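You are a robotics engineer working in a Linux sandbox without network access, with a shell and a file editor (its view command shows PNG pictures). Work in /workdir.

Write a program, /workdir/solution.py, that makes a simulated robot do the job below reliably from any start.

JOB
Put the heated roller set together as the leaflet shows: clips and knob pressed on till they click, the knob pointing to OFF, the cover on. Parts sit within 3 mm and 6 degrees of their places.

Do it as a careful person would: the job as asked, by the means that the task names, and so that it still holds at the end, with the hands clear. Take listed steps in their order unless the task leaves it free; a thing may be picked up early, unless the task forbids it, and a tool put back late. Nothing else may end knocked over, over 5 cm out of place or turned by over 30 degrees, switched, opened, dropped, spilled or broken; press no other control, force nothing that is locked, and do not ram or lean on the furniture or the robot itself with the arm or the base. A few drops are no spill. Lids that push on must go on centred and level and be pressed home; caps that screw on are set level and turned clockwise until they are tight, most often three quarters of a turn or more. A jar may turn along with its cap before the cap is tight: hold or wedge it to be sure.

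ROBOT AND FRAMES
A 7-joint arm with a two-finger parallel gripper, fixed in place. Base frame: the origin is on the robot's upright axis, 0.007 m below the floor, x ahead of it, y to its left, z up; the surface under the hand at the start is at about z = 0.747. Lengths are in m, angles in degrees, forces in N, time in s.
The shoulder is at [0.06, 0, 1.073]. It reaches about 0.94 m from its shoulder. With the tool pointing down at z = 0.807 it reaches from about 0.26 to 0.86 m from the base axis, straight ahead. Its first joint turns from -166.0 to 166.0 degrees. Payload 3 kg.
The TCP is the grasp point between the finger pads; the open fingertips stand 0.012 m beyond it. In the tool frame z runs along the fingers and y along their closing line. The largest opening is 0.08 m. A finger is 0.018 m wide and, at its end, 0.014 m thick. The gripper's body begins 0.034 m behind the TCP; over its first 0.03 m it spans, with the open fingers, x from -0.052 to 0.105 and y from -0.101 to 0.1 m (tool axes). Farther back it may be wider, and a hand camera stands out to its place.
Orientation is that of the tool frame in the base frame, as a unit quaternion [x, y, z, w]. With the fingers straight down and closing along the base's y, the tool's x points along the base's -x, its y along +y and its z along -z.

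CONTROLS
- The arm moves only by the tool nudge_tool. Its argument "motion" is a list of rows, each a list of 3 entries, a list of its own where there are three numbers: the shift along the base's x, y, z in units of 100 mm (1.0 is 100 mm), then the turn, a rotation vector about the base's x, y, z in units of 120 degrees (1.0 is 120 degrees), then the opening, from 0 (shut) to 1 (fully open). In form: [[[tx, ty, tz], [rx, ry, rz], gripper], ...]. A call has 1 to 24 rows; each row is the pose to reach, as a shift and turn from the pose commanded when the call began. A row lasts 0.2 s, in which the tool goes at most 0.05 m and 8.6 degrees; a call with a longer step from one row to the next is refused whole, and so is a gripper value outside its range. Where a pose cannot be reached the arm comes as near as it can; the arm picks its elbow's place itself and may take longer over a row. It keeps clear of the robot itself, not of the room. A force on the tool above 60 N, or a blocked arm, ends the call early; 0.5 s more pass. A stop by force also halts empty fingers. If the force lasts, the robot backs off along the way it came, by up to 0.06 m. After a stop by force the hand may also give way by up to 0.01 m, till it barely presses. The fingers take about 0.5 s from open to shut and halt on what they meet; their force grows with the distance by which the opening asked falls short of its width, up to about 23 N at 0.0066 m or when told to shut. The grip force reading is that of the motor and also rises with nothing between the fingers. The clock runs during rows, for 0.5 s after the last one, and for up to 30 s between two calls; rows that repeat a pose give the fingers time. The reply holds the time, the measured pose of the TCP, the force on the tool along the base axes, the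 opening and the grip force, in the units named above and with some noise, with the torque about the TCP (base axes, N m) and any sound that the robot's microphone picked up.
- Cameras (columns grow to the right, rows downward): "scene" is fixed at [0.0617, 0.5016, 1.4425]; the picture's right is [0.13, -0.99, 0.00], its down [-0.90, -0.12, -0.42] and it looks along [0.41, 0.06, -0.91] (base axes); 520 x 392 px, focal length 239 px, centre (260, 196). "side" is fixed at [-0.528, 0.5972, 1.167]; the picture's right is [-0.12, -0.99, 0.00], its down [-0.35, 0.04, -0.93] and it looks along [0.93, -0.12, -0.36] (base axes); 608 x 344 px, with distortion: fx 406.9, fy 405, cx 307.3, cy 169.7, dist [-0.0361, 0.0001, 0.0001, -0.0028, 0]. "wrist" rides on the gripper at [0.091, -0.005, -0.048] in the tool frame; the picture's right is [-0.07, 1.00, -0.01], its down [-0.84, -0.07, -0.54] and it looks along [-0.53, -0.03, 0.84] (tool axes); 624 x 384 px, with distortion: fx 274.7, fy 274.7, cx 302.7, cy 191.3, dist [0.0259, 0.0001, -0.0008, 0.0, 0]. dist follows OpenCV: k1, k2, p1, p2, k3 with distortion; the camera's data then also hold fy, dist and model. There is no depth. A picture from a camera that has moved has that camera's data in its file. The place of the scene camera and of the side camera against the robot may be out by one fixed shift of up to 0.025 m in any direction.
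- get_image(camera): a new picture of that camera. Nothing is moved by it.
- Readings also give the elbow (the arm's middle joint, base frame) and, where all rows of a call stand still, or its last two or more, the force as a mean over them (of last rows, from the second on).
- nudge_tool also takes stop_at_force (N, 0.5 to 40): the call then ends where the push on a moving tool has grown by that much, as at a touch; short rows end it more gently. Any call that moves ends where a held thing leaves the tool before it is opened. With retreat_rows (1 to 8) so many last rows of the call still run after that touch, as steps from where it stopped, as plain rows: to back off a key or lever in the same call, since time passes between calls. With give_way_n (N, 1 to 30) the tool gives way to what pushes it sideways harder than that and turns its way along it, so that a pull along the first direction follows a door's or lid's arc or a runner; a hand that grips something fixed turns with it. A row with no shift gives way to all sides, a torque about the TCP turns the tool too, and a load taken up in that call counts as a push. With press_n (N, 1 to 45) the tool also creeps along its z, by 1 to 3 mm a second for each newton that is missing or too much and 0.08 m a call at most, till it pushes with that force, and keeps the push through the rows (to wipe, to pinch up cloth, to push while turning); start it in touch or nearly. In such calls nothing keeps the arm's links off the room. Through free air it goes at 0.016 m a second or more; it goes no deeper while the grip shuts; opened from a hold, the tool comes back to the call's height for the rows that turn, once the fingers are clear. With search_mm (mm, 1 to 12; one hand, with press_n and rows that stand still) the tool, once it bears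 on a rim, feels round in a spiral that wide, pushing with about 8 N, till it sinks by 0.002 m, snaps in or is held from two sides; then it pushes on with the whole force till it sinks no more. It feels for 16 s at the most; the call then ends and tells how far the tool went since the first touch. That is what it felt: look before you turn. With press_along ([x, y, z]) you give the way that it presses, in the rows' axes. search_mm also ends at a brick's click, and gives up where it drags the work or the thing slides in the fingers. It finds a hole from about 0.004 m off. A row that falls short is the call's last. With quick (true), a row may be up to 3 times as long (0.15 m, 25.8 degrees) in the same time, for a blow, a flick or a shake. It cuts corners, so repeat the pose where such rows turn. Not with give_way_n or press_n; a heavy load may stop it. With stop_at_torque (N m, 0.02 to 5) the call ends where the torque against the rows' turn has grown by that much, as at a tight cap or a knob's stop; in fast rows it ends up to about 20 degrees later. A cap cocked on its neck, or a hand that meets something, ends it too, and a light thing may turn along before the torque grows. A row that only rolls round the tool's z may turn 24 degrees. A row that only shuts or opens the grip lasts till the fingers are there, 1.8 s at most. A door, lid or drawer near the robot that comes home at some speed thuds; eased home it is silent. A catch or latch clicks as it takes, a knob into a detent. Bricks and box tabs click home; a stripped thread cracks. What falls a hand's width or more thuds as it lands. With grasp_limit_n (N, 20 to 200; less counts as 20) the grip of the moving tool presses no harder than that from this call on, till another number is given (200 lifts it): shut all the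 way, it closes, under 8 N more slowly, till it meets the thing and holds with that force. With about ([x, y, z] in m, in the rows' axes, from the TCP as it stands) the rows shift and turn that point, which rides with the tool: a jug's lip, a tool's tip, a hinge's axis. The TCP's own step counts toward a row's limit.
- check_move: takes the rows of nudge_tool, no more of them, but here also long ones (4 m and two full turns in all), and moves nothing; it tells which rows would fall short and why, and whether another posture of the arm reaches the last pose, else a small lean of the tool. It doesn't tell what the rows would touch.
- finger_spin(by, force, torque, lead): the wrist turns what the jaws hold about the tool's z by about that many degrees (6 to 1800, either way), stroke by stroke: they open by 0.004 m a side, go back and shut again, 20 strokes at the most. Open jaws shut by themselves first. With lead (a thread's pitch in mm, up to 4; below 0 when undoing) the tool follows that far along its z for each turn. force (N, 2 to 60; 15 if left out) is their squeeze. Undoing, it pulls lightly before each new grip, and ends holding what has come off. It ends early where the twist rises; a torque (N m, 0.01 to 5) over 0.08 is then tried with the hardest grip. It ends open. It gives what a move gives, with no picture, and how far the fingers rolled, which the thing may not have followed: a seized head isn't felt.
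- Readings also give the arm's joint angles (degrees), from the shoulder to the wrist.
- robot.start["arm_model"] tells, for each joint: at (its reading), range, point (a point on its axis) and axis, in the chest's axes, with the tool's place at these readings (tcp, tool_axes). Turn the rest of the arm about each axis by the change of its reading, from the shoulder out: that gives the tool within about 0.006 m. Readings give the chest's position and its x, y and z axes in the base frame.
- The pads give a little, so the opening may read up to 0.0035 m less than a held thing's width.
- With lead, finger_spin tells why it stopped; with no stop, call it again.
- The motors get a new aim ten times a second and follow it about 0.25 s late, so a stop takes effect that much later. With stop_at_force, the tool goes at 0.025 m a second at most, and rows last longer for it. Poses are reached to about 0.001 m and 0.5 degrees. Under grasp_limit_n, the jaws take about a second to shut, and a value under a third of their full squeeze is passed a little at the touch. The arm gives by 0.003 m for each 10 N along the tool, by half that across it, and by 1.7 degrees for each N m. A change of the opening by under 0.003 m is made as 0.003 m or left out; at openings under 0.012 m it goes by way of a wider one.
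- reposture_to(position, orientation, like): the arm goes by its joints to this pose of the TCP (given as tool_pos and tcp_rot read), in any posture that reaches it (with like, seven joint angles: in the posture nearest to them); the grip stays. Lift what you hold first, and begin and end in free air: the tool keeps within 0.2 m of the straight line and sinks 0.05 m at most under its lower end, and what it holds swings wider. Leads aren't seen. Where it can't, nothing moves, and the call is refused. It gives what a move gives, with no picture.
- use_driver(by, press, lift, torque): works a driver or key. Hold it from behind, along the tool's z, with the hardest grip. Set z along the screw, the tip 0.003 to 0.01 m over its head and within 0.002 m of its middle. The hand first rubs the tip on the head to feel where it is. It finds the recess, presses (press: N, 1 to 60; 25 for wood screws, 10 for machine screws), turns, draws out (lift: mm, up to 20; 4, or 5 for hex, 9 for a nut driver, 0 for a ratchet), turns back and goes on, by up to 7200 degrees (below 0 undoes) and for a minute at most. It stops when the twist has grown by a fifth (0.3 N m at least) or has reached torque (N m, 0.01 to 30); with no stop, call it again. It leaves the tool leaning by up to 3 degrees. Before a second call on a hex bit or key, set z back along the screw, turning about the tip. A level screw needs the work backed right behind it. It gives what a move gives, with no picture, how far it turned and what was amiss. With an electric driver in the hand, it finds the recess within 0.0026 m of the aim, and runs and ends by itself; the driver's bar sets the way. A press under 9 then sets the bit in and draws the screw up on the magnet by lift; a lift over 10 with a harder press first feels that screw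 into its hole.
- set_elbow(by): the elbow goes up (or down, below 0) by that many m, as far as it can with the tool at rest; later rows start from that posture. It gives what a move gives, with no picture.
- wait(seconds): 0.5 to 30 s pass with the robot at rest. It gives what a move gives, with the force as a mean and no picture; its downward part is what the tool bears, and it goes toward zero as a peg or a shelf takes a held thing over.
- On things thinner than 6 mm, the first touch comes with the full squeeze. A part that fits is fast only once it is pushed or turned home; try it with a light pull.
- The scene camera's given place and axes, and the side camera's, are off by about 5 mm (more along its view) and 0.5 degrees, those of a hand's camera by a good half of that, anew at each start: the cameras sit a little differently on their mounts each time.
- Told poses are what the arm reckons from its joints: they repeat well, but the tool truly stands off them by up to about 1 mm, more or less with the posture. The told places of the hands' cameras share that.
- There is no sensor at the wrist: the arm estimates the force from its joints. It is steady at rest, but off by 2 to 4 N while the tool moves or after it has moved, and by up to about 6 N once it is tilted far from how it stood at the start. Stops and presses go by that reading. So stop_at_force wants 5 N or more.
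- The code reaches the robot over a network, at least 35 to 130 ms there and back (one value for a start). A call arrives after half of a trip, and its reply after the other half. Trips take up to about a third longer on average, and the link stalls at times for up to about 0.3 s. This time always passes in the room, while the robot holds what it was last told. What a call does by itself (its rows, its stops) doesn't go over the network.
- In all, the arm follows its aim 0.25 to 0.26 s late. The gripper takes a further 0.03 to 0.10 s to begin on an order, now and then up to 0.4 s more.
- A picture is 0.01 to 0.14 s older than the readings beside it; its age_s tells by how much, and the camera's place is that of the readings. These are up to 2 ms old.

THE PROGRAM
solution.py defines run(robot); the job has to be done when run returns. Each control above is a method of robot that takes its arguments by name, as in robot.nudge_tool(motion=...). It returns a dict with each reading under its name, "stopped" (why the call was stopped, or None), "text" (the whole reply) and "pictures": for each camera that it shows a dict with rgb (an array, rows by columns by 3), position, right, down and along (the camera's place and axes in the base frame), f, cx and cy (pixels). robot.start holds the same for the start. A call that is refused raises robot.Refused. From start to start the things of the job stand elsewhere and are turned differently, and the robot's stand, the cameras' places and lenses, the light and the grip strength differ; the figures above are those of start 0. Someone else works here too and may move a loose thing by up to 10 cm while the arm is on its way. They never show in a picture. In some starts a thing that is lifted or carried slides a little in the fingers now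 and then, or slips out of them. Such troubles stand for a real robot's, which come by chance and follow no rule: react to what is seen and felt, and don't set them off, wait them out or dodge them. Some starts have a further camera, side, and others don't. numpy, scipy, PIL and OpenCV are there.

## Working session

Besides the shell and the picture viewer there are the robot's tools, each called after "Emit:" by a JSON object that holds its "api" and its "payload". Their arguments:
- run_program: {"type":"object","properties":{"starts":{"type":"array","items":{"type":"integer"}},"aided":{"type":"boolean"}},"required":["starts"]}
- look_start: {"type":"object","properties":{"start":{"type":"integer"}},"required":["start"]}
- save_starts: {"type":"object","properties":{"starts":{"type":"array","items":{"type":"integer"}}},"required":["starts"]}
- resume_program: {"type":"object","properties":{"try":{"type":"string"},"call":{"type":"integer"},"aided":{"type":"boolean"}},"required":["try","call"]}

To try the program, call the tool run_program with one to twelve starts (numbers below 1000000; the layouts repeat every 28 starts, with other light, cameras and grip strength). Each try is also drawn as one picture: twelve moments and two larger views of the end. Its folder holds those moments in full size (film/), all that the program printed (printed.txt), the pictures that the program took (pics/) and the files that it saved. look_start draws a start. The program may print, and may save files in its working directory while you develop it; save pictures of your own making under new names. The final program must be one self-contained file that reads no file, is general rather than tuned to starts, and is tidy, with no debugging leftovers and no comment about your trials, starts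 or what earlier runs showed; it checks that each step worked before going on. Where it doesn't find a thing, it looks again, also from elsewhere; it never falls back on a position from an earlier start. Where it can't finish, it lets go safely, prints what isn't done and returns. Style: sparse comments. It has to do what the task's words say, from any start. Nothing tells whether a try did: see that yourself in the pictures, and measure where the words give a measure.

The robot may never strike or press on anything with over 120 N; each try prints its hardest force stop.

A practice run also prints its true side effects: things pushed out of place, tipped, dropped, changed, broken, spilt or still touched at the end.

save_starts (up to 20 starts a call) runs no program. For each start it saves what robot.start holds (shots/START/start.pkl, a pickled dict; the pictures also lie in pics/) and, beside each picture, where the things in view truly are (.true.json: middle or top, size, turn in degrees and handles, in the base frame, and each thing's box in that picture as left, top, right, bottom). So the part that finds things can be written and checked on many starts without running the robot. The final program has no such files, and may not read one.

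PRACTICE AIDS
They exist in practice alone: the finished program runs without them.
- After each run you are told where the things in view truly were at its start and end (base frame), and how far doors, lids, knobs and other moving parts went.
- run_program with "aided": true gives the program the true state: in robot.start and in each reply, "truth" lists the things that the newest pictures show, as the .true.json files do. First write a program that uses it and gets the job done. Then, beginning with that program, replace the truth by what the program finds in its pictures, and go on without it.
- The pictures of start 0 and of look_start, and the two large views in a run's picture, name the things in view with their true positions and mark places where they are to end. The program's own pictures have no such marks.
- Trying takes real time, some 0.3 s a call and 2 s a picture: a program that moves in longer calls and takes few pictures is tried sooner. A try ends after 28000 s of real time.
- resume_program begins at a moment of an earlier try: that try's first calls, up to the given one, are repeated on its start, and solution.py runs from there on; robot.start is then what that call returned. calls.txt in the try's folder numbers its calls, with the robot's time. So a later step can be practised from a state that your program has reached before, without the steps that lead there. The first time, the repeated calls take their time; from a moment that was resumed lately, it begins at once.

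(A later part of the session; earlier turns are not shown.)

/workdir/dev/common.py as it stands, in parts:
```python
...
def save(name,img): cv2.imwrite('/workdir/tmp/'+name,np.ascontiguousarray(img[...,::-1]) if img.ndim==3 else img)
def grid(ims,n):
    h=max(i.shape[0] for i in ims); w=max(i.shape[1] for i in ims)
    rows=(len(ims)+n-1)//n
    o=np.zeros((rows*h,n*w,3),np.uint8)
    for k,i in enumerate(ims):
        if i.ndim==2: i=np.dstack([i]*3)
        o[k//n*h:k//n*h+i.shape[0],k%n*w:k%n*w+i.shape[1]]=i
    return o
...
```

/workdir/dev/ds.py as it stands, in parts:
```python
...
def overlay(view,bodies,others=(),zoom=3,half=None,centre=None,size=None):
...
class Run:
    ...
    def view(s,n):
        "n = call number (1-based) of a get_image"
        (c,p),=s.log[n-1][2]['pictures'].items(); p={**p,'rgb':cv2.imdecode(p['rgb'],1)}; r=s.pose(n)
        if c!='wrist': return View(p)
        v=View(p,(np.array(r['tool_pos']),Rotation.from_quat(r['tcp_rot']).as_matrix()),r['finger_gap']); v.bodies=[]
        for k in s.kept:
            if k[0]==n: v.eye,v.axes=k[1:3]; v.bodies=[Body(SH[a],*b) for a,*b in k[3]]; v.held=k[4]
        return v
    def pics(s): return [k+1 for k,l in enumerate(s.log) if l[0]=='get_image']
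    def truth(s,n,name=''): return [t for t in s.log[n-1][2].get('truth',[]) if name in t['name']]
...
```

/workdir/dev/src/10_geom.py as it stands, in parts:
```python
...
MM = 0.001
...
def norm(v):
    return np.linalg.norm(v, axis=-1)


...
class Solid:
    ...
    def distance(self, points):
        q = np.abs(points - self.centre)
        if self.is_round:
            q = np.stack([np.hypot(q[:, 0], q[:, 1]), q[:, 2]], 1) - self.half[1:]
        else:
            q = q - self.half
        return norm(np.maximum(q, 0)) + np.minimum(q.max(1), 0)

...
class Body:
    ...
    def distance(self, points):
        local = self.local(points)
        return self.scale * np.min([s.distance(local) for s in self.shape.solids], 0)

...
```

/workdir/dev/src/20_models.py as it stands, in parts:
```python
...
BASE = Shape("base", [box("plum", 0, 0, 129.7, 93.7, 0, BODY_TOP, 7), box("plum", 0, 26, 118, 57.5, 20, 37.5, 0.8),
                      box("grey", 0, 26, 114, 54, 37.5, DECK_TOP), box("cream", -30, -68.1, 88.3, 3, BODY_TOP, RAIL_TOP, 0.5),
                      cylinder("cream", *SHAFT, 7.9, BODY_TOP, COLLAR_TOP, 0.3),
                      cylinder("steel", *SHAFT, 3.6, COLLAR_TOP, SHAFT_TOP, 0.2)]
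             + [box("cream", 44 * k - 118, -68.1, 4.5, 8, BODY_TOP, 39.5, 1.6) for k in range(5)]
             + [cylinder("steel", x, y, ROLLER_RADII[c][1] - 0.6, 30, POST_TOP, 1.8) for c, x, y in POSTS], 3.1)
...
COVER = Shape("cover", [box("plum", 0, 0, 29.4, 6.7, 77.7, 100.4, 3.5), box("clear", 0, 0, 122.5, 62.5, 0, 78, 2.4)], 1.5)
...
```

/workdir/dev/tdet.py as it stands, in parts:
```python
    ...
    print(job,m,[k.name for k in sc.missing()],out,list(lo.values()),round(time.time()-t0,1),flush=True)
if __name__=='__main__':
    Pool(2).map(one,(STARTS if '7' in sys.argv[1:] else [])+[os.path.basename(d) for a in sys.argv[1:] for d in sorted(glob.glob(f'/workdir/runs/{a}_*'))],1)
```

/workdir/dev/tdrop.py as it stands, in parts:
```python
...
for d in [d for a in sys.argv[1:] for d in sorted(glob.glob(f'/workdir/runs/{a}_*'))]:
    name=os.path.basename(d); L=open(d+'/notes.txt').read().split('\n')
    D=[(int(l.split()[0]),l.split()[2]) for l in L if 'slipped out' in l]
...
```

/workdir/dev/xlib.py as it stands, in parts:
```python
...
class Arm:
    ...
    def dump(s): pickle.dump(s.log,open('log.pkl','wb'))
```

Emit:
{"api": "run_program", "payload": {"starts": [0,1,5,6,7,9,31,36,45,46,47,54], "aided": true}}

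```text
start 0: the program ran to its end; ended at 306 s after 169 calls; force stops 0; side effects: none; picture: runs/017_start0/film.png
truly, at the start (base frame, m): plum roller base middle [0.366, 0.461, 0.786], turned 44.0 degrees; pink set roller middle [0.123, 0.466, 0.777], turned -63.0 degrees; blue set roller middle [0.32, 0.669, 0.777], turned 110.0 degrees; pink set roller middle [0.08, 0.799, 0.777], turned -110.0 degrees; pink set roller middle [-0.029, 0.602, 0.777], turned -28.0 degrees; yellow set roller middle [0.328, 0.78, 0.777], turned 163.0 degrees; blue set roller middle [0.272, 0.713, 0.777], turned -19.0 degrees; yellow set roller middle [0.287, 0.319, 0.777], turned -119.0 degrees; blue set roller middle [0.005, 0.705, 0.777], turned 57.0 degrees; yellow set roller middle [0.128, 0.556, 0.777], turned -111.0 degrees; clear roller cover middle [0.673, 0.299, 0.796], turned -6.0 degrees; teal claw clip middle [0.448, 0.191, 0.757], turned -116.0 degrees; teal claw clip middle [0.472, 0.26, 0.757], turned -139.0 degrees; teal claw clip middle [0.623, 0.158, 0.757], turned -144.0 degrees; teal claw clip middle [0.579, 0.092, 0.757], turned 163.0 degrees; cream heat knob middle [0.606, 0.494, 0.755], turned -18.0 degrees
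truly, at the end (base frame, m): plum roller base middle [0.366, 0.461, 0.786], turned 44.0 degrees; pink set roller middle [0.39, 0.559, 0.814], turned -93.0 degrees; blue set roller middle [0.4, 0.492, 0.814], turned 123.0 degrees; pink set roller middle [0.35, 0.519, 0.814], turned -142.0 degrees; pink set roller middle [0.268, 0.44, 0.814], turned -58.0 degrees; yellow set roller middle [0.328, 0.78, 0.777], turned 163.0 degrees; blue set roller middle [0.649, 0.253, 0.852], turned -84.0 degrees; yellow set roller middle [0.627, 0.268, 0.852], turned -169.0 degrees; blue set roller middle [0.005, 0.705, 0.777], turned 57.0 degrees; yellow set roller middle [0.128, 0.556, 0.777], turned -111.0 degrees; clear roller cover middle [0.673, 0.299, 0.796], turned -6.0 degrees; teal claw clip middle [0.448, 0.191, 0.757], turned -116.0 degrees; teal claw clip middle [0.428, 0.457, 0.793], turned -141.0 degrees; teal claw clip middle [0.623, 0.158, 0.757], turned -144.0 degrees; teal claw clip middle [0.579, 0.092, 0.757], turned 163.0 degrees; cream heat knob middle [0.36, 0.396, 0.79], turned 58.0 degrees
The roller set is put together.

start 1: the program ran to its end; ended at 211 s after 99 calls; force stops 0; side effects: wr large2 was dropped, not set down; picture: runs/017_start1/film.png
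truly, at the start (base frame, m): plum roller base middle [0.428, 0.421, 0.776], turned -33.0 degrees; pink set roller middle [0.412, 0.759, 0.768], turned 25.0 degrees; blue set roller middle [0.174, 0.425, 0.768], turned -64.0 degrees; pink set roller middle [0.469, 0.571, 0.768], turned -16.0 degrees; pink set roller middle [0.222, 0.727, 0.768], turned 117.0 degrees; yellow set roller middle [0.175, 0.574, 0.768], turned 102.0 degrees; blue set roller middle [0.564, 0.486, 0.768], turned -16.0 degrees; yellow set roller middle [0.314, 0.314, 0.768], turned 152.0 degrees; blue set roller middle [0.219, 0.476, 0.768], turned -164.0 degrees; yellow set roller middle [0.389, 0.636, 0.768], turned 178.0 degrees; clear roller cover middle [0.736, 0.002, 0.786], turned -85.0 degrees; teal claw clip middle [0.438, 0.226, 0.748], turned -148.0 degrees; teal claw clip middle [0.556, 0.063, 0.748], turned -129.0 degrees; teal claw clip middle [0.468, 0.119, 0.748], turned -100.0 degrees; teal claw clip middle [0.602, 0.301, 0.748], turned -152.0 degrees; cream heat knob middle [0.267, 0.302, 0.746], turned -120.0 degrees
truly, at the end (base frame, m): plum roller base middle [0.428, 0.421, 0.776], turned -33.0 degrees; pink set roller middle [0.607, 0.237, 0.756], turned -33.0 degrees; blue set roller middle [0.174, 0.425, 0.768], turned -64.0 degrees; pink set roller middle [0.387, 0.445, 0.803], turned -22.0 degrees; pink set roller middle [0.222, 0.727, 0.768], turned 117.0 degrees; yellow set roller middle [0.175, 0.574, 0.768], turned 102.0 degrees; blue set roller middle [0.564, 0.486, 0.768], turned -16.0 degrees; yellow set roller middle [0.564, 0.265, 0.75], turned -115.0 degrees; blue set roller middle [0.626, -0.007, 0.753], turned 163.0 degrees; yellow set roller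 middle [0.389, 0.636, 0.768], turned 178.0 degrees; clear roller cover middle [0.736, 0.002, 0.786], turned -85.0 degrees; teal claw clip middle [0.438, 0.226, 0.748], turned -148.0 degrees; teal claw clip middle [0.556, 0.063, 0.748], turned -129.0 degrees; teal claw clip middle [0.468, 0.119, 0.748], turned -100.0 degrees; teal claw clip middle [0.719, 0.326, 0.748], turned -175.0 degrees; cream heat knob middle [0.267, 0.302, 0.746], turned -120.0 degrees
The roller set is put together.

start 5: the program ran to its end; ended at 481 s after 286 calls; force stops 0; side effects: wr clip4 on the floor; picture: runs/017_start5/film.png
truly, at the start (base frame, m): plum roller base middle [0.588, 0.111, 0.775], turned -89.0 degrees; pink set roller middle [0.608, 0.543, 0.767], turned 76.0 degrees; blue set roller middle [0.439, 0.301, 0.767], turned 89.0 degrees; pink set roller middle [0.432, 0.438, 0.767], turned 141.0 degrees; pink set roller middle [0.391, 0.332, 0.767], turned -47.0 degrees; yellow set roller middle [0.669, 0.307, 0.767], turned 86.0 degrees; blue set roller middle [0.425, 0.548, 0.767], turned 51.0 degrees; yellow set roller middle [0.584, 0.396, 0.767], turned -45.0 degrees; blue set roller middle [0.399, 0.157, 0.767], turned 177.0 degrees; yellow set roller middle [0.61, 0.34, 0.767], turned -64.0 degrees; clear roller cover middle [0.672, -0.099, 0.786], turned 9.0 degrees; teal claw clip middle [0.356, 0.196, 0.746], turned 92.0 degrees; teal claw clip middle [0.48, -0.076, 0.746], turned -92.0 degrees; teal claw clip middle [0.635, -0.342, 0.746], turned 132.0 degrees; teal claw clip middle [0.564, -0.334, 0.746], turned 38.0 degrees; cream heat knob middle [0.428, -0.108, 0.744], turned -2.0 degrees
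truly, at the end (base frame, m): plum roller base middle [0.588, 0.111, 0.775], turned -89.0 degrees; pink set roller middle [0.643, 0.025, 0.804], turned 61.0 degrees; blue set roller middle [0.586, 0.158, 0.804], turned 59.0 degrees; pink set roller middle [0.642, 0.082, 0.804], turned 98.0 degrees; pink set roller middle [0.641, 0.198, 0.804], turned -106.0 degrees; yellow set roller middle [0.585, 0.204, 0.804], turned 102.0 degrees; blue set roller middle [0.587, 0.064, 0.804], turned -23.0 degrees; yellow set roller middle [0.588, 0.018, 0.804], turned -60.0 degrees; blue set roller middle [0.642, 0.14, 0.804], turned 179.0 degrees; yellow set roller middle [0.587, 0.111, 0.804], turned -2.0 degrees; clear roller cover middle [0.672, -0.099, 0.786], turned 9.0 degrees; teal claw clip middle [0.717, 0.125, 0.746], turned -60.0 degrees; teal claw clip middle [0.52, 0.205, 0.783], turned 91.0 degrees; teal claw clip middle [0.677, -0.14, 0.828], turned 33.0 degrees; teal claw clip middle [0.31, 0.614, 0.013], turned 96.0 degrees; cream heat knob middle [0.623, -0.162, 0.819], turned -17.0 degrees
The roller set is put together.

start 6: the program ran to its end; ended at 390 s after 224 calls; force stops 0; side effects: none; picture: runs/017_start6/film.png
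truly, at the start (base frame, m): plum roller base middle [0.544, 0.378, 0.785], turned 150.0 degrees; pink set roller middle [0.127, 0.695, 0.777], turned -29.0 degrees; blue set roller middle [0.113, 0.623, 0.777], turned 27.0 degrees; pink set roller middle [0.251, 0.492, 0.777], turned -9.0 degrees; pink set roller middle [0.184, 0.552, 0.777], turned 3.0 degrees; yellow set roller middle [0.304, 0.575, 0.777], turned 27.0 degrees; blue set roller middle [0.239, 0.626, 0.777], turned 77.0 degrees; yellow set roller middle [0.367, 0.269, 0.777], turned 119.0 degrees; blue set roller middle [0.256, 0.691, 0.777], turned -48.0 degrees; yellow set roller middle [0.3, 0.823, 0.777], turned -94.0 degrees; clear roller cover middle [0.722, 0.105, 0.795], turned 116.0 degrees; teal claw clip middle [0.469, 0.068, 0.758], turned -31.0 degrees; teal claw clip middle [0.482, 0.214, 0.758], turned -77.0 degrees; teal claw clip middle [0.614, -0.065, 0.758], turned 90.0 degrees; teal claw clip middle [0.419, 0.192, 0.758], turned 107.0 degrees; cream heat knob middle [0.346, 0.332, 0.756], turned 67.0 degrees
truly, at the end (base frame, m): plum roller base middle [0.544, 0.378, 0.785], turned 150.0 degrees; pink set roller middle [0.448, 0.376, 0.812], turned -29.0 degrees; blue set roller middle [0.541, 0.321, 0.812], turned -63.0 degrees; pink set roller middle [0.589, 0.293, 0.812], turned -56.0 degrees; pink set roller middle [0.495, 0.349, 0.812], turned -27.0 degrees; yellow set roller middle [0.43, 0.227, 0.76], turned -56.0 degrees; blue set roller middle [0.583, 0.358, 0.812], turned 45.0 degrees; yellow set roller middle [0.621, 0.336, 0.812], turned 74.0 degrees; blue set roller middle [0.507, 0.402, 0.812], turned -77.0 degrees; yellow set roller middle [0.3, 0.823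, 0.777], turned -94.0 degrees; clear roller cover middle [0.722, 0.105, 0.795], turned 116.0 degrees; teal claw clip middle [0.469, 0.068, 0.758], turned -31.0 degrees; teal claw clip middle [0.674, 0.296, 0.758], turned 162.0 degrees; teal claw clip middle [0.614, -0.065, 0.758], turned 90.0 degrees; teal claw clip middle [0.581, 0.327, 0.799], turned 20.0 degrees; cream heat knob middle [0.704, 0.095, 0.827], turned 8.0 degrees
The roller set is put together.

start 7: the program ran to its end; ended at 493 s after 310 calls; force stops 0; side effects: none; picture: runs/017_start7/film.png
truly, at the start (base frame, m): plum roller base middle [0.57, 0.46, 0.789], turned -58.0 degrees; pink set roller middle [0.341, 0.409, 0.78], turned 51.0 degrees; blue set roller middle [0.438, 0.691, 0.78], turned 123.0 degrees; pink set roller middle [0.262, 0.473, 0.78], turned 52.0 degrees; pink set roller middle [0.403, 0.638, 0.78], turned 123.0 degrees; yellow set roller middle [0.477, 0.638, 0.78], turned -31.0 degrees; blue set roller middle [0.337, 0.32, 0.78], turned 33.0 degrees; yellow set roller middle [0.185, 0.514, 0.78], turned -87.0 degrees; blue set roller middle [0.26, 0.65, 0.78], turned 113.0 degrees; yellow set roller middle [0.393, 0.725, 0.78], turned -163.0 degrees; clear roller cover middle [0.804, 0.244, 0.799], turned 159.0 degrees; teal claw clip middle [0.383, 0.347, 0.76], turned -117.0 degrees; teal claw clip middle [0.401, 0.268, 0.76], turned -42.0 degrees; teal claw clip middle [0.598, 0.123, 0.76], turned -106.0 degrees; teal claw clip middle [0.675, 0.053, 0.76], turned -8.0 degrees; cream heat knob middle [0.505, 0.123, 0.757], turned -114.0 degrees
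truly, at the end (base frame, m): plum roller base middle [0.57, 0.46, 0.789], turned -58.0 degrees; pink set roller middle [0.57, 0.561, 0.817], turned 37.0 degrees; blue set roller middle [0.601, 0.512, 0.817], turned 110.0 degrees; pink set roller middle [0.662, 0.414, 0.817], turned 55.0 degrees; pink set roller middle [0.63, 0.463, 0.817], turned 95.0 degrees; yellow set roller middle [0.52, 0.538, 0.817], turned -29.0 degrees; blue set roller middle [0.543, 0.498, 0.817], turned 19.0 degrees; yellow set roller middle [0.617, 0.378, 0.817], turned -100.0 degrees; blue set roller middle [0.592, 0.419, 0.817], turned 54.0 degrees; yellow set roller middle [0.568, 0.459, 0.817], turned 78.0 degrees; clear roller cover middle [0.804, 0.244, 0.799], turned 159.0 degrees; teal claw clip middle [0.462, 0.506, 0.796], turned 122.0 degrees; teal claw clip middle [0.62, 0.407, 0.844], turned -40.0 degrees; teal claw clip middle [0.318, 0.295, 0.766], turned 141.0 degrees; teal claw clip middle [0.592, 0.241, 0.76], turned 176.0 degrees; cream heat knob middle [0.677, 0.301, 0.757], turned -144.0 degrees
The roller set is put together.

start 9: the program ran to its end; ended at 437 s after 264 calls; force stops 0; side effects: wr clip3 was dropped, not set down; picture: runs/017_start9/film.png
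truly, at the start (base frame, m): plum roller base middle [0.293, 0.546, 0.778], turned -13.0 degrees; pink set roller middle [0.036, 0.52, 0.77], turned 167.0 degrees; blue set roller middle [0.042, 0.672, 0.77], turned 38.0 degrees; pink set roller middle [0.119, 0.716, 0.77], turned 130.0 degrees; pink set roller middle [0.105, 0.629, 0.77], turned 86.0 degrees; yellow set roller middle [0.18, 0.379, 0.77], turned 149.0 degrees; blue set roller middle [0.374, 0.306, 0.77], turned 9.0 degrees; yellow set roller middle [-0.035, 0.597, 0.77], turned 154.0 degrees; blue set roller middle [-0.136, 0.512, 0.77], turned 148.0 degrees; yellow set roller middle [0.206, 0.34, 0.77], turned 147.0 degrees; clear roller cover middle [0.678, 0.54, 0.788], turned 33.0 degrees; teal claw clip middle [0.503, 0.616, 0.751], turned 64.0 degrees; teal claw clip middle [0.557, 0.348, 0.751], turned 82.0 degrees; teal claw clip middle [0.445, 0.291, 0.751], turned -42.0 degrees; teal claw clip middle [0.252, 0.413, 0.751], turned -114.0 degrees; cream heat knob middle [0.492, 0.436, 0.749], turned 56.0 degrees
truly, at the end (base frame, m): plum roller base middle [0.293, 0.546, 0.778], turned -13.0 degrees; pink set roller middle [0.225, 0.613, 0.805], turned 138.0 degrees; blue set roller middle [0.277, 0.601, 0.805], turned 55.0 degrees; pink set roller middle [0.33, 0.589, 0.805], turned 147.0 degrees; pink set roller middle [0.382, 0.577, 0.805], turned 60.0 degrees; yellow set roller middle [0.378, 0.525, 0.805], turned -178.0 degrees; blue set roller middle [0.335, 0.534, 0.805], turned 27.0 degrees; yellow set roller middle [0.207, 0.564, 0.805], turned 67.0 degrees; blue set roller middle [0.249, 0.553, 0.805], turned 121.0 degrees; yellow set roller middle [0.292, 0.544, 0.805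], turned 74.0 degrees; clear roller cover middle [0.678, 0.54, 0.788], turned 33.0 degrees; teal claw clip middle [0.193, 0.532, 0.791], turned 74.0 degrees; teal claw clip middle [0.557, 0.348, 0.751], turned 82.0 degrees; teal claw clip middle [0.305, 0.412, 0.757], turned -101.0 degrees; teal claw clip middle [0.237, 0.334, 0.757], turned -138.0 degrees; cream heat knob middle [0.195, 0.515, 0.783], turned 33.0 degrees
The roller set is put together.

start 31: the program ran to its end; ended at 529 s after 318 calls; force stops 0; side effects: none; picture: runs/017_start31/film.png
truly, at the start (base frame, m): plum roller base middle [0.515, 0.482, 0.775], turned -72.0 degrees; pink set roller middle [0.273, 0.518, 0.767], turned -26.0 degrees; blue set roller middle [0.238, 0.654, 0.767], turned 1.0 degrees; pink set roller middle [0.387, 0.685, 0.767], turned -101.0 degrees; pink set roller middle [0.152, 0.543, 0.767], turned 175.0 degrees; yellow set roller middle [0.205, 0.823, 0.767], turned 37.0 degrees; blue set roller middle [0.204, 0.439, 0.767], turned -164.0 degrees; yellow set roller middle [0.296, 0.366, 0.767], turned -40.0 degrees; blue set roller middle [0.281, 0.764, 0.767], turned 73.0 degrees; yellow set roller middle [0.15, 0.781, 0.767], turned -91.0 degrees; clear roller cover middle [0.841, 0.367, 0.786], turned -143.0 degrees; teal claw clip middle [0.638, 0.202, 0.747], turned 123.0 degrees; teal claw clip middle [0.695, 0.118, 0.747], turned -173.0 degrees; teal claw clip middle [0.374, 0.335, 0.747], turned -52.0 degrees; teal claw clip middle [0.537, 0.174, 0.747], turned -23.0 degrees; cream heat knob middle [0.452, 0.261, 0.744], turned -20.0 degrees
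truly, at the end (base frame, m): plum roller base middle [0.515, 0.482, 0.775], turned -72.0 degrees; pink set roller middle [0.575, 0.472, 0.804], turned -38.0 degrees; blue set roller middle [0.499, 0.526, 0.804], turned -41.0 degrees; pink set roller middle [0.54, 0.581, 0.804], turned -114.0 degrees; pink set roller middle [0.592, 0.416, 0.804], turned 133.0 degrees; yellow set roller middle [0.513, 0.482, 0.804], turned 70.0 degrees; blue set roller middle [0.557, 0.526, 0.804], turned 169.0 degrees; yellow set roller middle [0.485, 0.571, 0.804], turned 38.0 degrees; blue set roller middle [0.526, 0.438, 0.804], turned 32.0 degrees; yellow set roller middle [0.541, 0.393, 0.804], turned -133.0 degrees; clear roller cover middle [0.841, 0.367, 0.786], turned -143.0 degrees; teal claw clip middle [0.446, 0.65, 0.747], turned 63.0 degrees; teal claw clip middle [0.563, 0.436, 0.783], turned -121.0 degrees; teal claw clip middle [0.421, 0.553, 0.783], turned 107.0 degrees; teal claw clip middle [0.653, 0.359, 0.747], turned 93.0 degrees; cream heat knob middle [0.491, 0.526, 0.842], turned -25.0 degrees
The roller set is put together.

start 36: the program ran to its end; ended at 396 s after 233 calls; force stops 0; side effects: wr clip1 was dropped, not set down; picture: runs/017_start36/film.png
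truly, at the start (base frame, m): plum roller base middle [0.539, 0.467, 0.771], turned -47.0 degrees; pink set roller middle [0.574, 0.654, 0.763], turned 20.0 degrees; blue set roller middle [0.336, 0.627, 0.763], turned 110.0 degrees; pink set roller middle [0.375, 0.326, 0.763], turned 74.0 degrees; pink set roller middle [0.334, 0.713, 0.763], turned 81.0 degrees; yellow set roller middle [0.201, 0.687, 0.763], turned -30.0 degrees; blue set roller middle [0.517, 0.766, 0.763], turned 95.0 degrees; yellow set roller middle [0.184, 0.567, 0.763], turned -120.0 degrees; blue set roller middle [0.32, 0.494, 0.763], turned -167.0 degrees; yellow set roller middle [0.636, 0.556, 0.763], turned 34.0 degrees; clear roller cover middle [0.86, 0.296, 0.781], turned -19.0 degrees; teal claw clip middle [0.626, 0.238, 0.743], turned -161.0 degrees; teal claw clip middle [0.448, 0.36, 0.743], turned -153.0 degrees; teal claw clip middle [0.574, 0.176, 0.743], turned 147.0 degrees; teal claw clip middle [0.429, 0.269, 0.743], turned 144.0 degrees; cream heat knob middle [0.707, 0.228, 0.74], turned -13.0 degrees
truly, at the end (base frame, m): plum roller base middle [0.539, 0.467, 0.771], turned -47.0 degrees; pink set roller middle [0.519, 0.564, 0.799], turned 63.0 degrees; blue set roller middle [0.506, 0.498, 0.799], turned 90.0 degrees; pink set roller middle [0.634, 0.442, 0.799], turned 73.0 degrees; pink set roller middle [0.595, 0.483, 0.799], turned 79.0 degrees; yellow set roller middle [0.201, 0.687, 0.763], turned -30.0 degrees; blue set roller middle [0.568, 0.433, 0.799], turned 92.0 degrees; yellow set roller middle [0.491, 0.549, 0.78], turned -130.0 degrees; blue set roller middle [0.557, 0.524, 0.799], turned -154.0 degrees; yellow set roller middle [0.474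, 0.531, 0.799], turned 3.0 degrees; clear roller cover middle [0.86, 0.296, 0.781], turned -19.0 degrees; teal claw clip middle [0.383, 0.582, 0.743], turned -84.0 degrees; teal claw clip middle [0.479, 0.456, 0.78], turned 107.0 degrees; teal claw clip middle [0.574, 0.176, 0.743], turned 147.0 degrees; teal claw clip middle [0.434, 0.269, 0.743], turned 113.0 degrees; cream heat knob middle [0.657, 0.215, 0.74], turned -177.0 degrees
The roller set is put together.

start 45: the program ran to its end; ended at 200 s after 98 calls; force stops 0; side effects: wr medium2 was dropped, not set down; picture: runs/017_start45/film.png
truly, at the start (base frame, m): plum roller base middle [0.353, 0.527, 0.779], turned 73.0 degrees; pink set roller middle [0.079, 0.608, 0.771], turned -33.0 degrees; blue set roller middle [0.024, 0.748, 0.771], turned -123.0 degrees; pink set roller middle [0.277, 0.334, 0.771], turned 83.0 degrees; pink set roller middle [0.21, 0.339, 0.771], turned 160.0 degrees; yellow set roller middle [0.123, 0.683, 0.771], turned 15.0 degrees; blue set roller middle [0.203, 0.629, 0.771], turned -105.0 degrees; yellow set roller middle [0.136, 0.374, 0.771], turned 110.0 degrees; blue set roller middle [0.223, 0.711, 0.771], turned 92.0 degrees; yellow set roller middle [0.182, 0.41, 0.771], turned 115.0 degrees; clear roller cover middle [0.706, 0.363, 0.789], turned -123.0 degrees; teal claw clip middle [0.528, 0.51, 0.752], turned -20.0 degrees; teal claw clip middle [0.612, 0.507, 0.752], turned -85.0 degrees; teal claw clip middle [0.666, 0.091, 0.752], turned 79.0 degrees; teal claw clip middle [0.469, 0.489, 0.752], turned -93.0 degrees; cream heat knob middle [0.485, 0.4, 0.749], turned -48.0 degrees
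truly, at the end (base frame, m): plum roller base middle [0.353, 0.527, 0.779], turned 73.0 degrees; pink set roller middle [0.079, 0.608, 0.771], turned -33.0 degrees; blue set roller middle [0.024, 0.748, 0.771], turned -123.0 degrees; pink set roller middle [0.446, 0.436, 0.773], turned 80.0 degrees; pink set roller middle [0.202, 0.64, 0.771], turned 40.0 degrees; yellow set roller middle [0.123, 0.683, 0.771], turned 15.0 degrees; blue set roller middle [0.353, 0.601, 0.806], turned -131.0 degrees; yellow set roller middle [0.136, 0.374, 0.771], turned 110.0 degrees; blue set roller middle [0.223, 0.711, 0.771], turned 92.0 degrees; yellow set roller middle [0.365, 0.503, 0.806], turned 84.0 degrees; clear roller cover middle [0.706, 0.363, 0.789], turned -123.0 degrees; teal claw clip middle [0.528, 0.51, 0.752], turned -20.0 degrees; teal claw clip middle [0.612, 0.507, 0.752], turned -85.0 degrees; teal claw clip middle [0.666, 0.091, 0.752], turned 79.0 degrees; teal claw clip middle [0.469, 0.489, 0.752], turned -93.0 degrees; cream heat knob middle [0.521, 0.389, 0.749], turned -102.0 degrees
The roller set is put together.

start 46: the program ran to its end; ended at 203 s after 99 calls; force stops 0; side effects: wr small3 was dropped, not set down; picture: runs/017_start46/film.png
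truly, at the start (base frame, m): plum roller base middle [0.421, 0.498, 0.771], turned -8.0 degrees; pink set roller middle [0.338, 0.736, 0.763], turned -178.0 degrees; blue set roller middle [0.236, 0.622, 0.763], turned 156.0 degrees; pink set roller middle [0.099, 0.557, 0.763], turned 79.0 degrees; pink set roller middle [0.193, 0.703, 0.763], turned -157.0 degrees; yellow set roller middle [0.197, 0.529, 0.763], turned 17.0 degrees; blue set roller middle [0.076, 0.449, 0.763], turned -112.0 degrees; yellow set roller middle [0.021, 0.485, 0.763], turned -142.0 degrees; blue set roller middle [-0.055, 0.57, 0.763], turned 116.0 degrees; yellow set roller middle [0.067, 0.641, 0.763], turned -94.0 degrees; clear roller cover middle [0.736, 0.293, 0.782], turned 148.0 degrees; teal claw clip middle [0.476, 0.136, 0.742], turned 5.0 degrees; teal claw clip middle [0.564, 0.169, 0.742], turned 163.0 degrees; teal claw clip middle [0.67, 0.085, 0.742], turned 25.0 degrees; teal claw clip middle [0.503, 0.27, 0.742], turned 55.0 degrees; cream heat knob middle [0.299, 0.344, 0.74], turned 122.0 degrees
truly, at the end (base frame, m): plum roller base middle [0.421, 0.498, 0.771], turned -8.0 degrees; pink set roller middle [0.097, 0.509, 0.751], turned -29.0 degrees; blue set roller middle [0.71, 0.514, 0.747], turned 69.0 degrees; pink set roller middle [0.387, 0.721, 0.751], turned 26.0 degrees; pink set roller middle [0.193, 0.703, 0.763], turned -157.0 degrees; yellow set roller middle [0.43, 0.571, 0.8], turned -16.0 degrees; blue set roller middle [0.076, 0.449, 0.763], turned -112.0 degrees; yellow set roller middle [0.021, 0.485, 0.763], turned -142.0 degrees; blue set roller middle [-0.055, 0.57, 0.763], turned 116.0 degrees; yellow set roller middle [0.067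, 0.641, 0.763], turned -94.0 degrees; clear roller cover middle [0.736, 0.293, 0.782], turned 148.0 degrees; teal claw clip middle [0.476, 0.136, 0.742], turned 5.0 degrees; teal claw clip middle [0.564, 0.169, 0.742], turned 163.0 degrees; teal claw clip middle [0.67, 0.085, 0.742], turned 25.0 degrees; teal claw clip middle [0.503, 0.27, 0.742], turned 55.0 degrees; cream heat knob middle [0.299, 0.344, 0.74], turned 122.0 degrees
The roller set is put together.

start 47: the program ran to its end; ended at 534 s after 329 calls; force stops 0; side effects: wr clip2 was dropped, not set down; picture: runs/017_start47/film.png
truly, at the start (base frame, m): plum roller base middle [0.406, 0.52, 0.778], turned -50.0 degrees; pink set roller middle [-0.01, 0.815, 0.77], turned 77.0 degrees; blue set roller middle [0.023, 0.549, 0.77], turned 86.0 degrees; pink set roller middle [0.203, 0.547, 0.77], turned -94.0 degrees; pink set roller middle [0.193, 0.431, 0.77], turned -32.0 degrees; yellow set roller middle [0.161, 0.617, 0.77], turned 154.0 degrees; blue set roller middle [0.415, 0.302, 0.77], turned 13.0 degrees; yellow set roller middle [0.219, 0.714, 0.77], turned -133.0 degrees; blue set roller middle [0.174, 0.838, 0.77], turned 66.0 degrees; yellow set roller middle [0.028, 0.713, 0.77], turned -159.0 degrees; clear roller cover middle [0.699, 0.244, 0.788], turned 84.0 degrees; teal claw clip middle [0.606, 0.522, 0.749], turned 14.0 degrees; teal claw clip middle [0.533, 0.147, 0.749], turned -116.0 degrees; teal claw clip middle [0.339, 0.326, 0.749], turned -73.0 degrees; teal claw clip middle [0.425, 0.224, 0.749], turned -49.0 degrees; cream heat knob middle [0.301, 0.694, 0.747], turned -68.0 degrees
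truly, at the end (base frame, m): plum roller base middle [0.406, 0.52, 0.778], turned -50.0 degrees; pink set roller middle [0.501, 0.489, 0.806], turned 71.0 degrees; blue set roller middle [0.434, 0.484, 0.806], turned 6.0 degrees; pink set roller middle [0.391, 0.62, 0.806], turned -99.0 degrees; pink set roller middle [0.465, 0.532, 0.806], turned -52.0 degrees; yellow set roller middle [0.346, 0.59, 0.806], turned 130.0 degrees; blue set roller middle [0.428, 0.577, 0.806], turned 40.0 degrees; yellow set roller middle [0.404, 0.519, 0.806], turned -78.0 degrees; blue set roller middle [0.375, 0.554, 0.806], turned 46.0 degrees; yellow set roller middle [0.463, 0.448, 0.806], turned 165.0 degrees; clear roller cover middle [0.699, 0.244, 0.788], turned 84.0 degrees; teal claw clip middle [0.434, 0.52, 0.792], turned 85.0 degrees; teal claw clip middle [0.326, 0.659, 0.755], turned -160.0 degrees; teal claw clip middle [0.294, 0.55, 0.785], turned 129.0 degrees; teal claw clip middle [0.355, 0.406, 0.755], turned -78.0 degrees; cream heat knob middle [0.73, 0.21, 0.822], turned -134.0 degrees
The roller set is put together.

start 54: the program ran to its end; ended at 300 s after 168 calls; force stops 0; side effects: none; picture: runs/017_start54/film.png
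truly, at the start (base frame, m): plum roller base middle [0.483, 0.354, 0.767], turned -46.0 degrees; pink set roller middle [0.32, 0.318, 0.76], turned 46.0 degrees; blue set roller middle [0.197, 0.514, 0.76], turned -108.0 degrees; pink set roller middle [0.08, 0.552, 0.76], turned -150.0 degrees; pink set roller middle [0.254, 0.457, 0.76], turned -71.0 degrees; yellow set roller middle [0.349, 0.212, 0.76], turned -125.0 degrees; blue set roller middle [0.236, 0.275, 0.76], turned -142.0 degrees; yellow set roller middle [0.31, 0.561, 0.76], turned 64.0 degrees; blue set roller middle [0.373, 0.752, 0.76], turned -112.0 degrees; yellow set roller middle [0.295, 0.265, 0.76], turned 168.0 degrees; clear roller cover middle [0.756, 0.034, 0.777], turned -106.0 degrees; teal claw clip middle [0.442, 0.158, 0.74], turned -25.0 degrees; teal claw clip middle [0.469, 0.002, 0.74], turned -92.0 degrees; teal claw clip middle [0.641, 0.184, 0.74], turned 111.0 degrees; teal claw clip middle [0.376, 0.256, 0.74], turned 113.0 degrees; cream heat knob middle [0.485, 0.106, 0.738], turned -58.0 degrees
truly, at the end (base frame, m): plum roller base middle [0.483, 0.354, 0.767], turned -46.0 degrees; pink set roller middle [0.576, 0.331, 0.794], turned 15.0 degrees; blue set roller middle [0.538, 0.079, 0.745], turned -107.0 degrees; pink set roller middle [0.463, 0.448, 0.794], turned 179.0 degrees; pink set roller middle [0.538, 0.369, 0.794], turned -73.0 degrees; yellow set roller middle [0.439, 0.405, 0.776], turned 117.0 degrees; blue set roller middle [0.5, 0.408, 0.794], turned -99.0 degrees; yellow set roller middle [0.31, 0.561, 0.76], turned 64.0 degrees; blue set roller middle [0.373, 0.752, 0.76], turned -112.0 degrees; yellow set roller middle [0.295, 0.265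, 0.76], turned 168.0 degrees; clear roller cover middle [0.759, 0.033, 0.777], turned -106.0 degrees; teal claw clip middle [0.442, 0.158, 0.74], turned -25.0 degrees; teal claw clip middle [0.469, 0.002, 0.74], turned -92.0 degrees; teal claw clip middle [0.641, 0.184, 0.74], turned 111.0 degrees; teal claw clip middle [0.737, -0.043, 0.811], turned 86.0 degrees; cream heat knob middle [0.56, 0.305, 0.773], turned 163.0 degrees
The roller set is put together.
```

```bash
cd /workdir/dev; cat > odd.py <<'E'
from ds import *
def cases():
    out=[]
    for d in sorted(glob.glob('/workdir/runs/017_*')):
        name=os.path.basename(d); r=Run(name); prev=[]
        for l in open(d+'/notes.txt'):
            if 'DROPPED' not in l: continue
            n=int(l.split()[0]); w=l.split()[2]; P=[p for p in r.pics() if p>n and any(K[0]==p for K in r.kept)][:4]
            B=r.view(P[-1]).bodies; B0=r.view(max(K[0] for K in r.kept if K[0]<n)).bodies
            T=[t for p in P[::-1] for t in r.truth(p,w) if all(norm(b.middle-t['centre'])>.008 for b in B0 if w in b.shape.name) and all(norm(np.array(q)-t['centre'])>.008 for q in prev)]
            if not T: continue
            t=T[0]; prev+= [q['centre'] for q in T]
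            near=min(b.distance(np.array([t['centre']]))[0] for b in B if b.shape in(BASE,COVER))
            if near<.033 or t['centre'][2]>B[0].p[2]+.04: out.append((name,P,w,t))
    return out
if __name__=='__main__':
    C=cases(); pickle.dump(C,open('odd.pkl','wb')); ims=[]
    for k,(name,P,w,t) in enumerate(C):
        r=Run(name); c=np.array(t['centre']); print(k,name,P[0],w,t['tilt'],round((c[2]-r.kept[0][3][0][1][2])/MM))
        v=r.view(P[0]); im=overlay(v,[],half=60,centre=c,size=200); cv2.putText(im,str(k),(3,15),0,.5,(255,255,0),2); ims.append(im)
    save('a.png',grid(ims,7))
E
python odd.py | tr '\n' ';'
```

```text
0 017_start0 107 blue 0 105;1 017_start0 124 yellow 0 105;2 017_start0 142 clip 114 46;3 017_start0 160 knob 90 43;4 017_start1 38 pink 0 65;5 017_start31 255 clip 90 11;6 017_start31 273 knob 0 106;7 017_start31 309 clip 90 47;8 017_start36 172 yellow 91 48;9 017_start36 190 clip 113 48;10 017_start45 38 pink 126 31;11 017_start45 55 blue 0 64;12 017_start45 89 yellow 0 64;13 017_start46 90 yellow 0 68;14 017_start47 255 clip 90 17;15 017_start47 274 knob 0 84;16 017_start47 292 clip 0 54;17 017_start47 320 clip 90 17;18 017_start5 241 knob 0 84;19 017_start5 277 clip 90 93;20 017_start54 124 yellow 90 46;21 017_start54 142 clip 90 81;22 017_start54 159 knob 0 43;23 017_start6 175 clip 90 9;24 017_start6 192 knob 0 78;25 017_start6 215 clip 0 50;26 017_start7 248 clip 54 95;27 017_start7 266 knob 90 14;28 017_start9 219 knob 136 43;29 017_start9 255 clip 91 51;
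```

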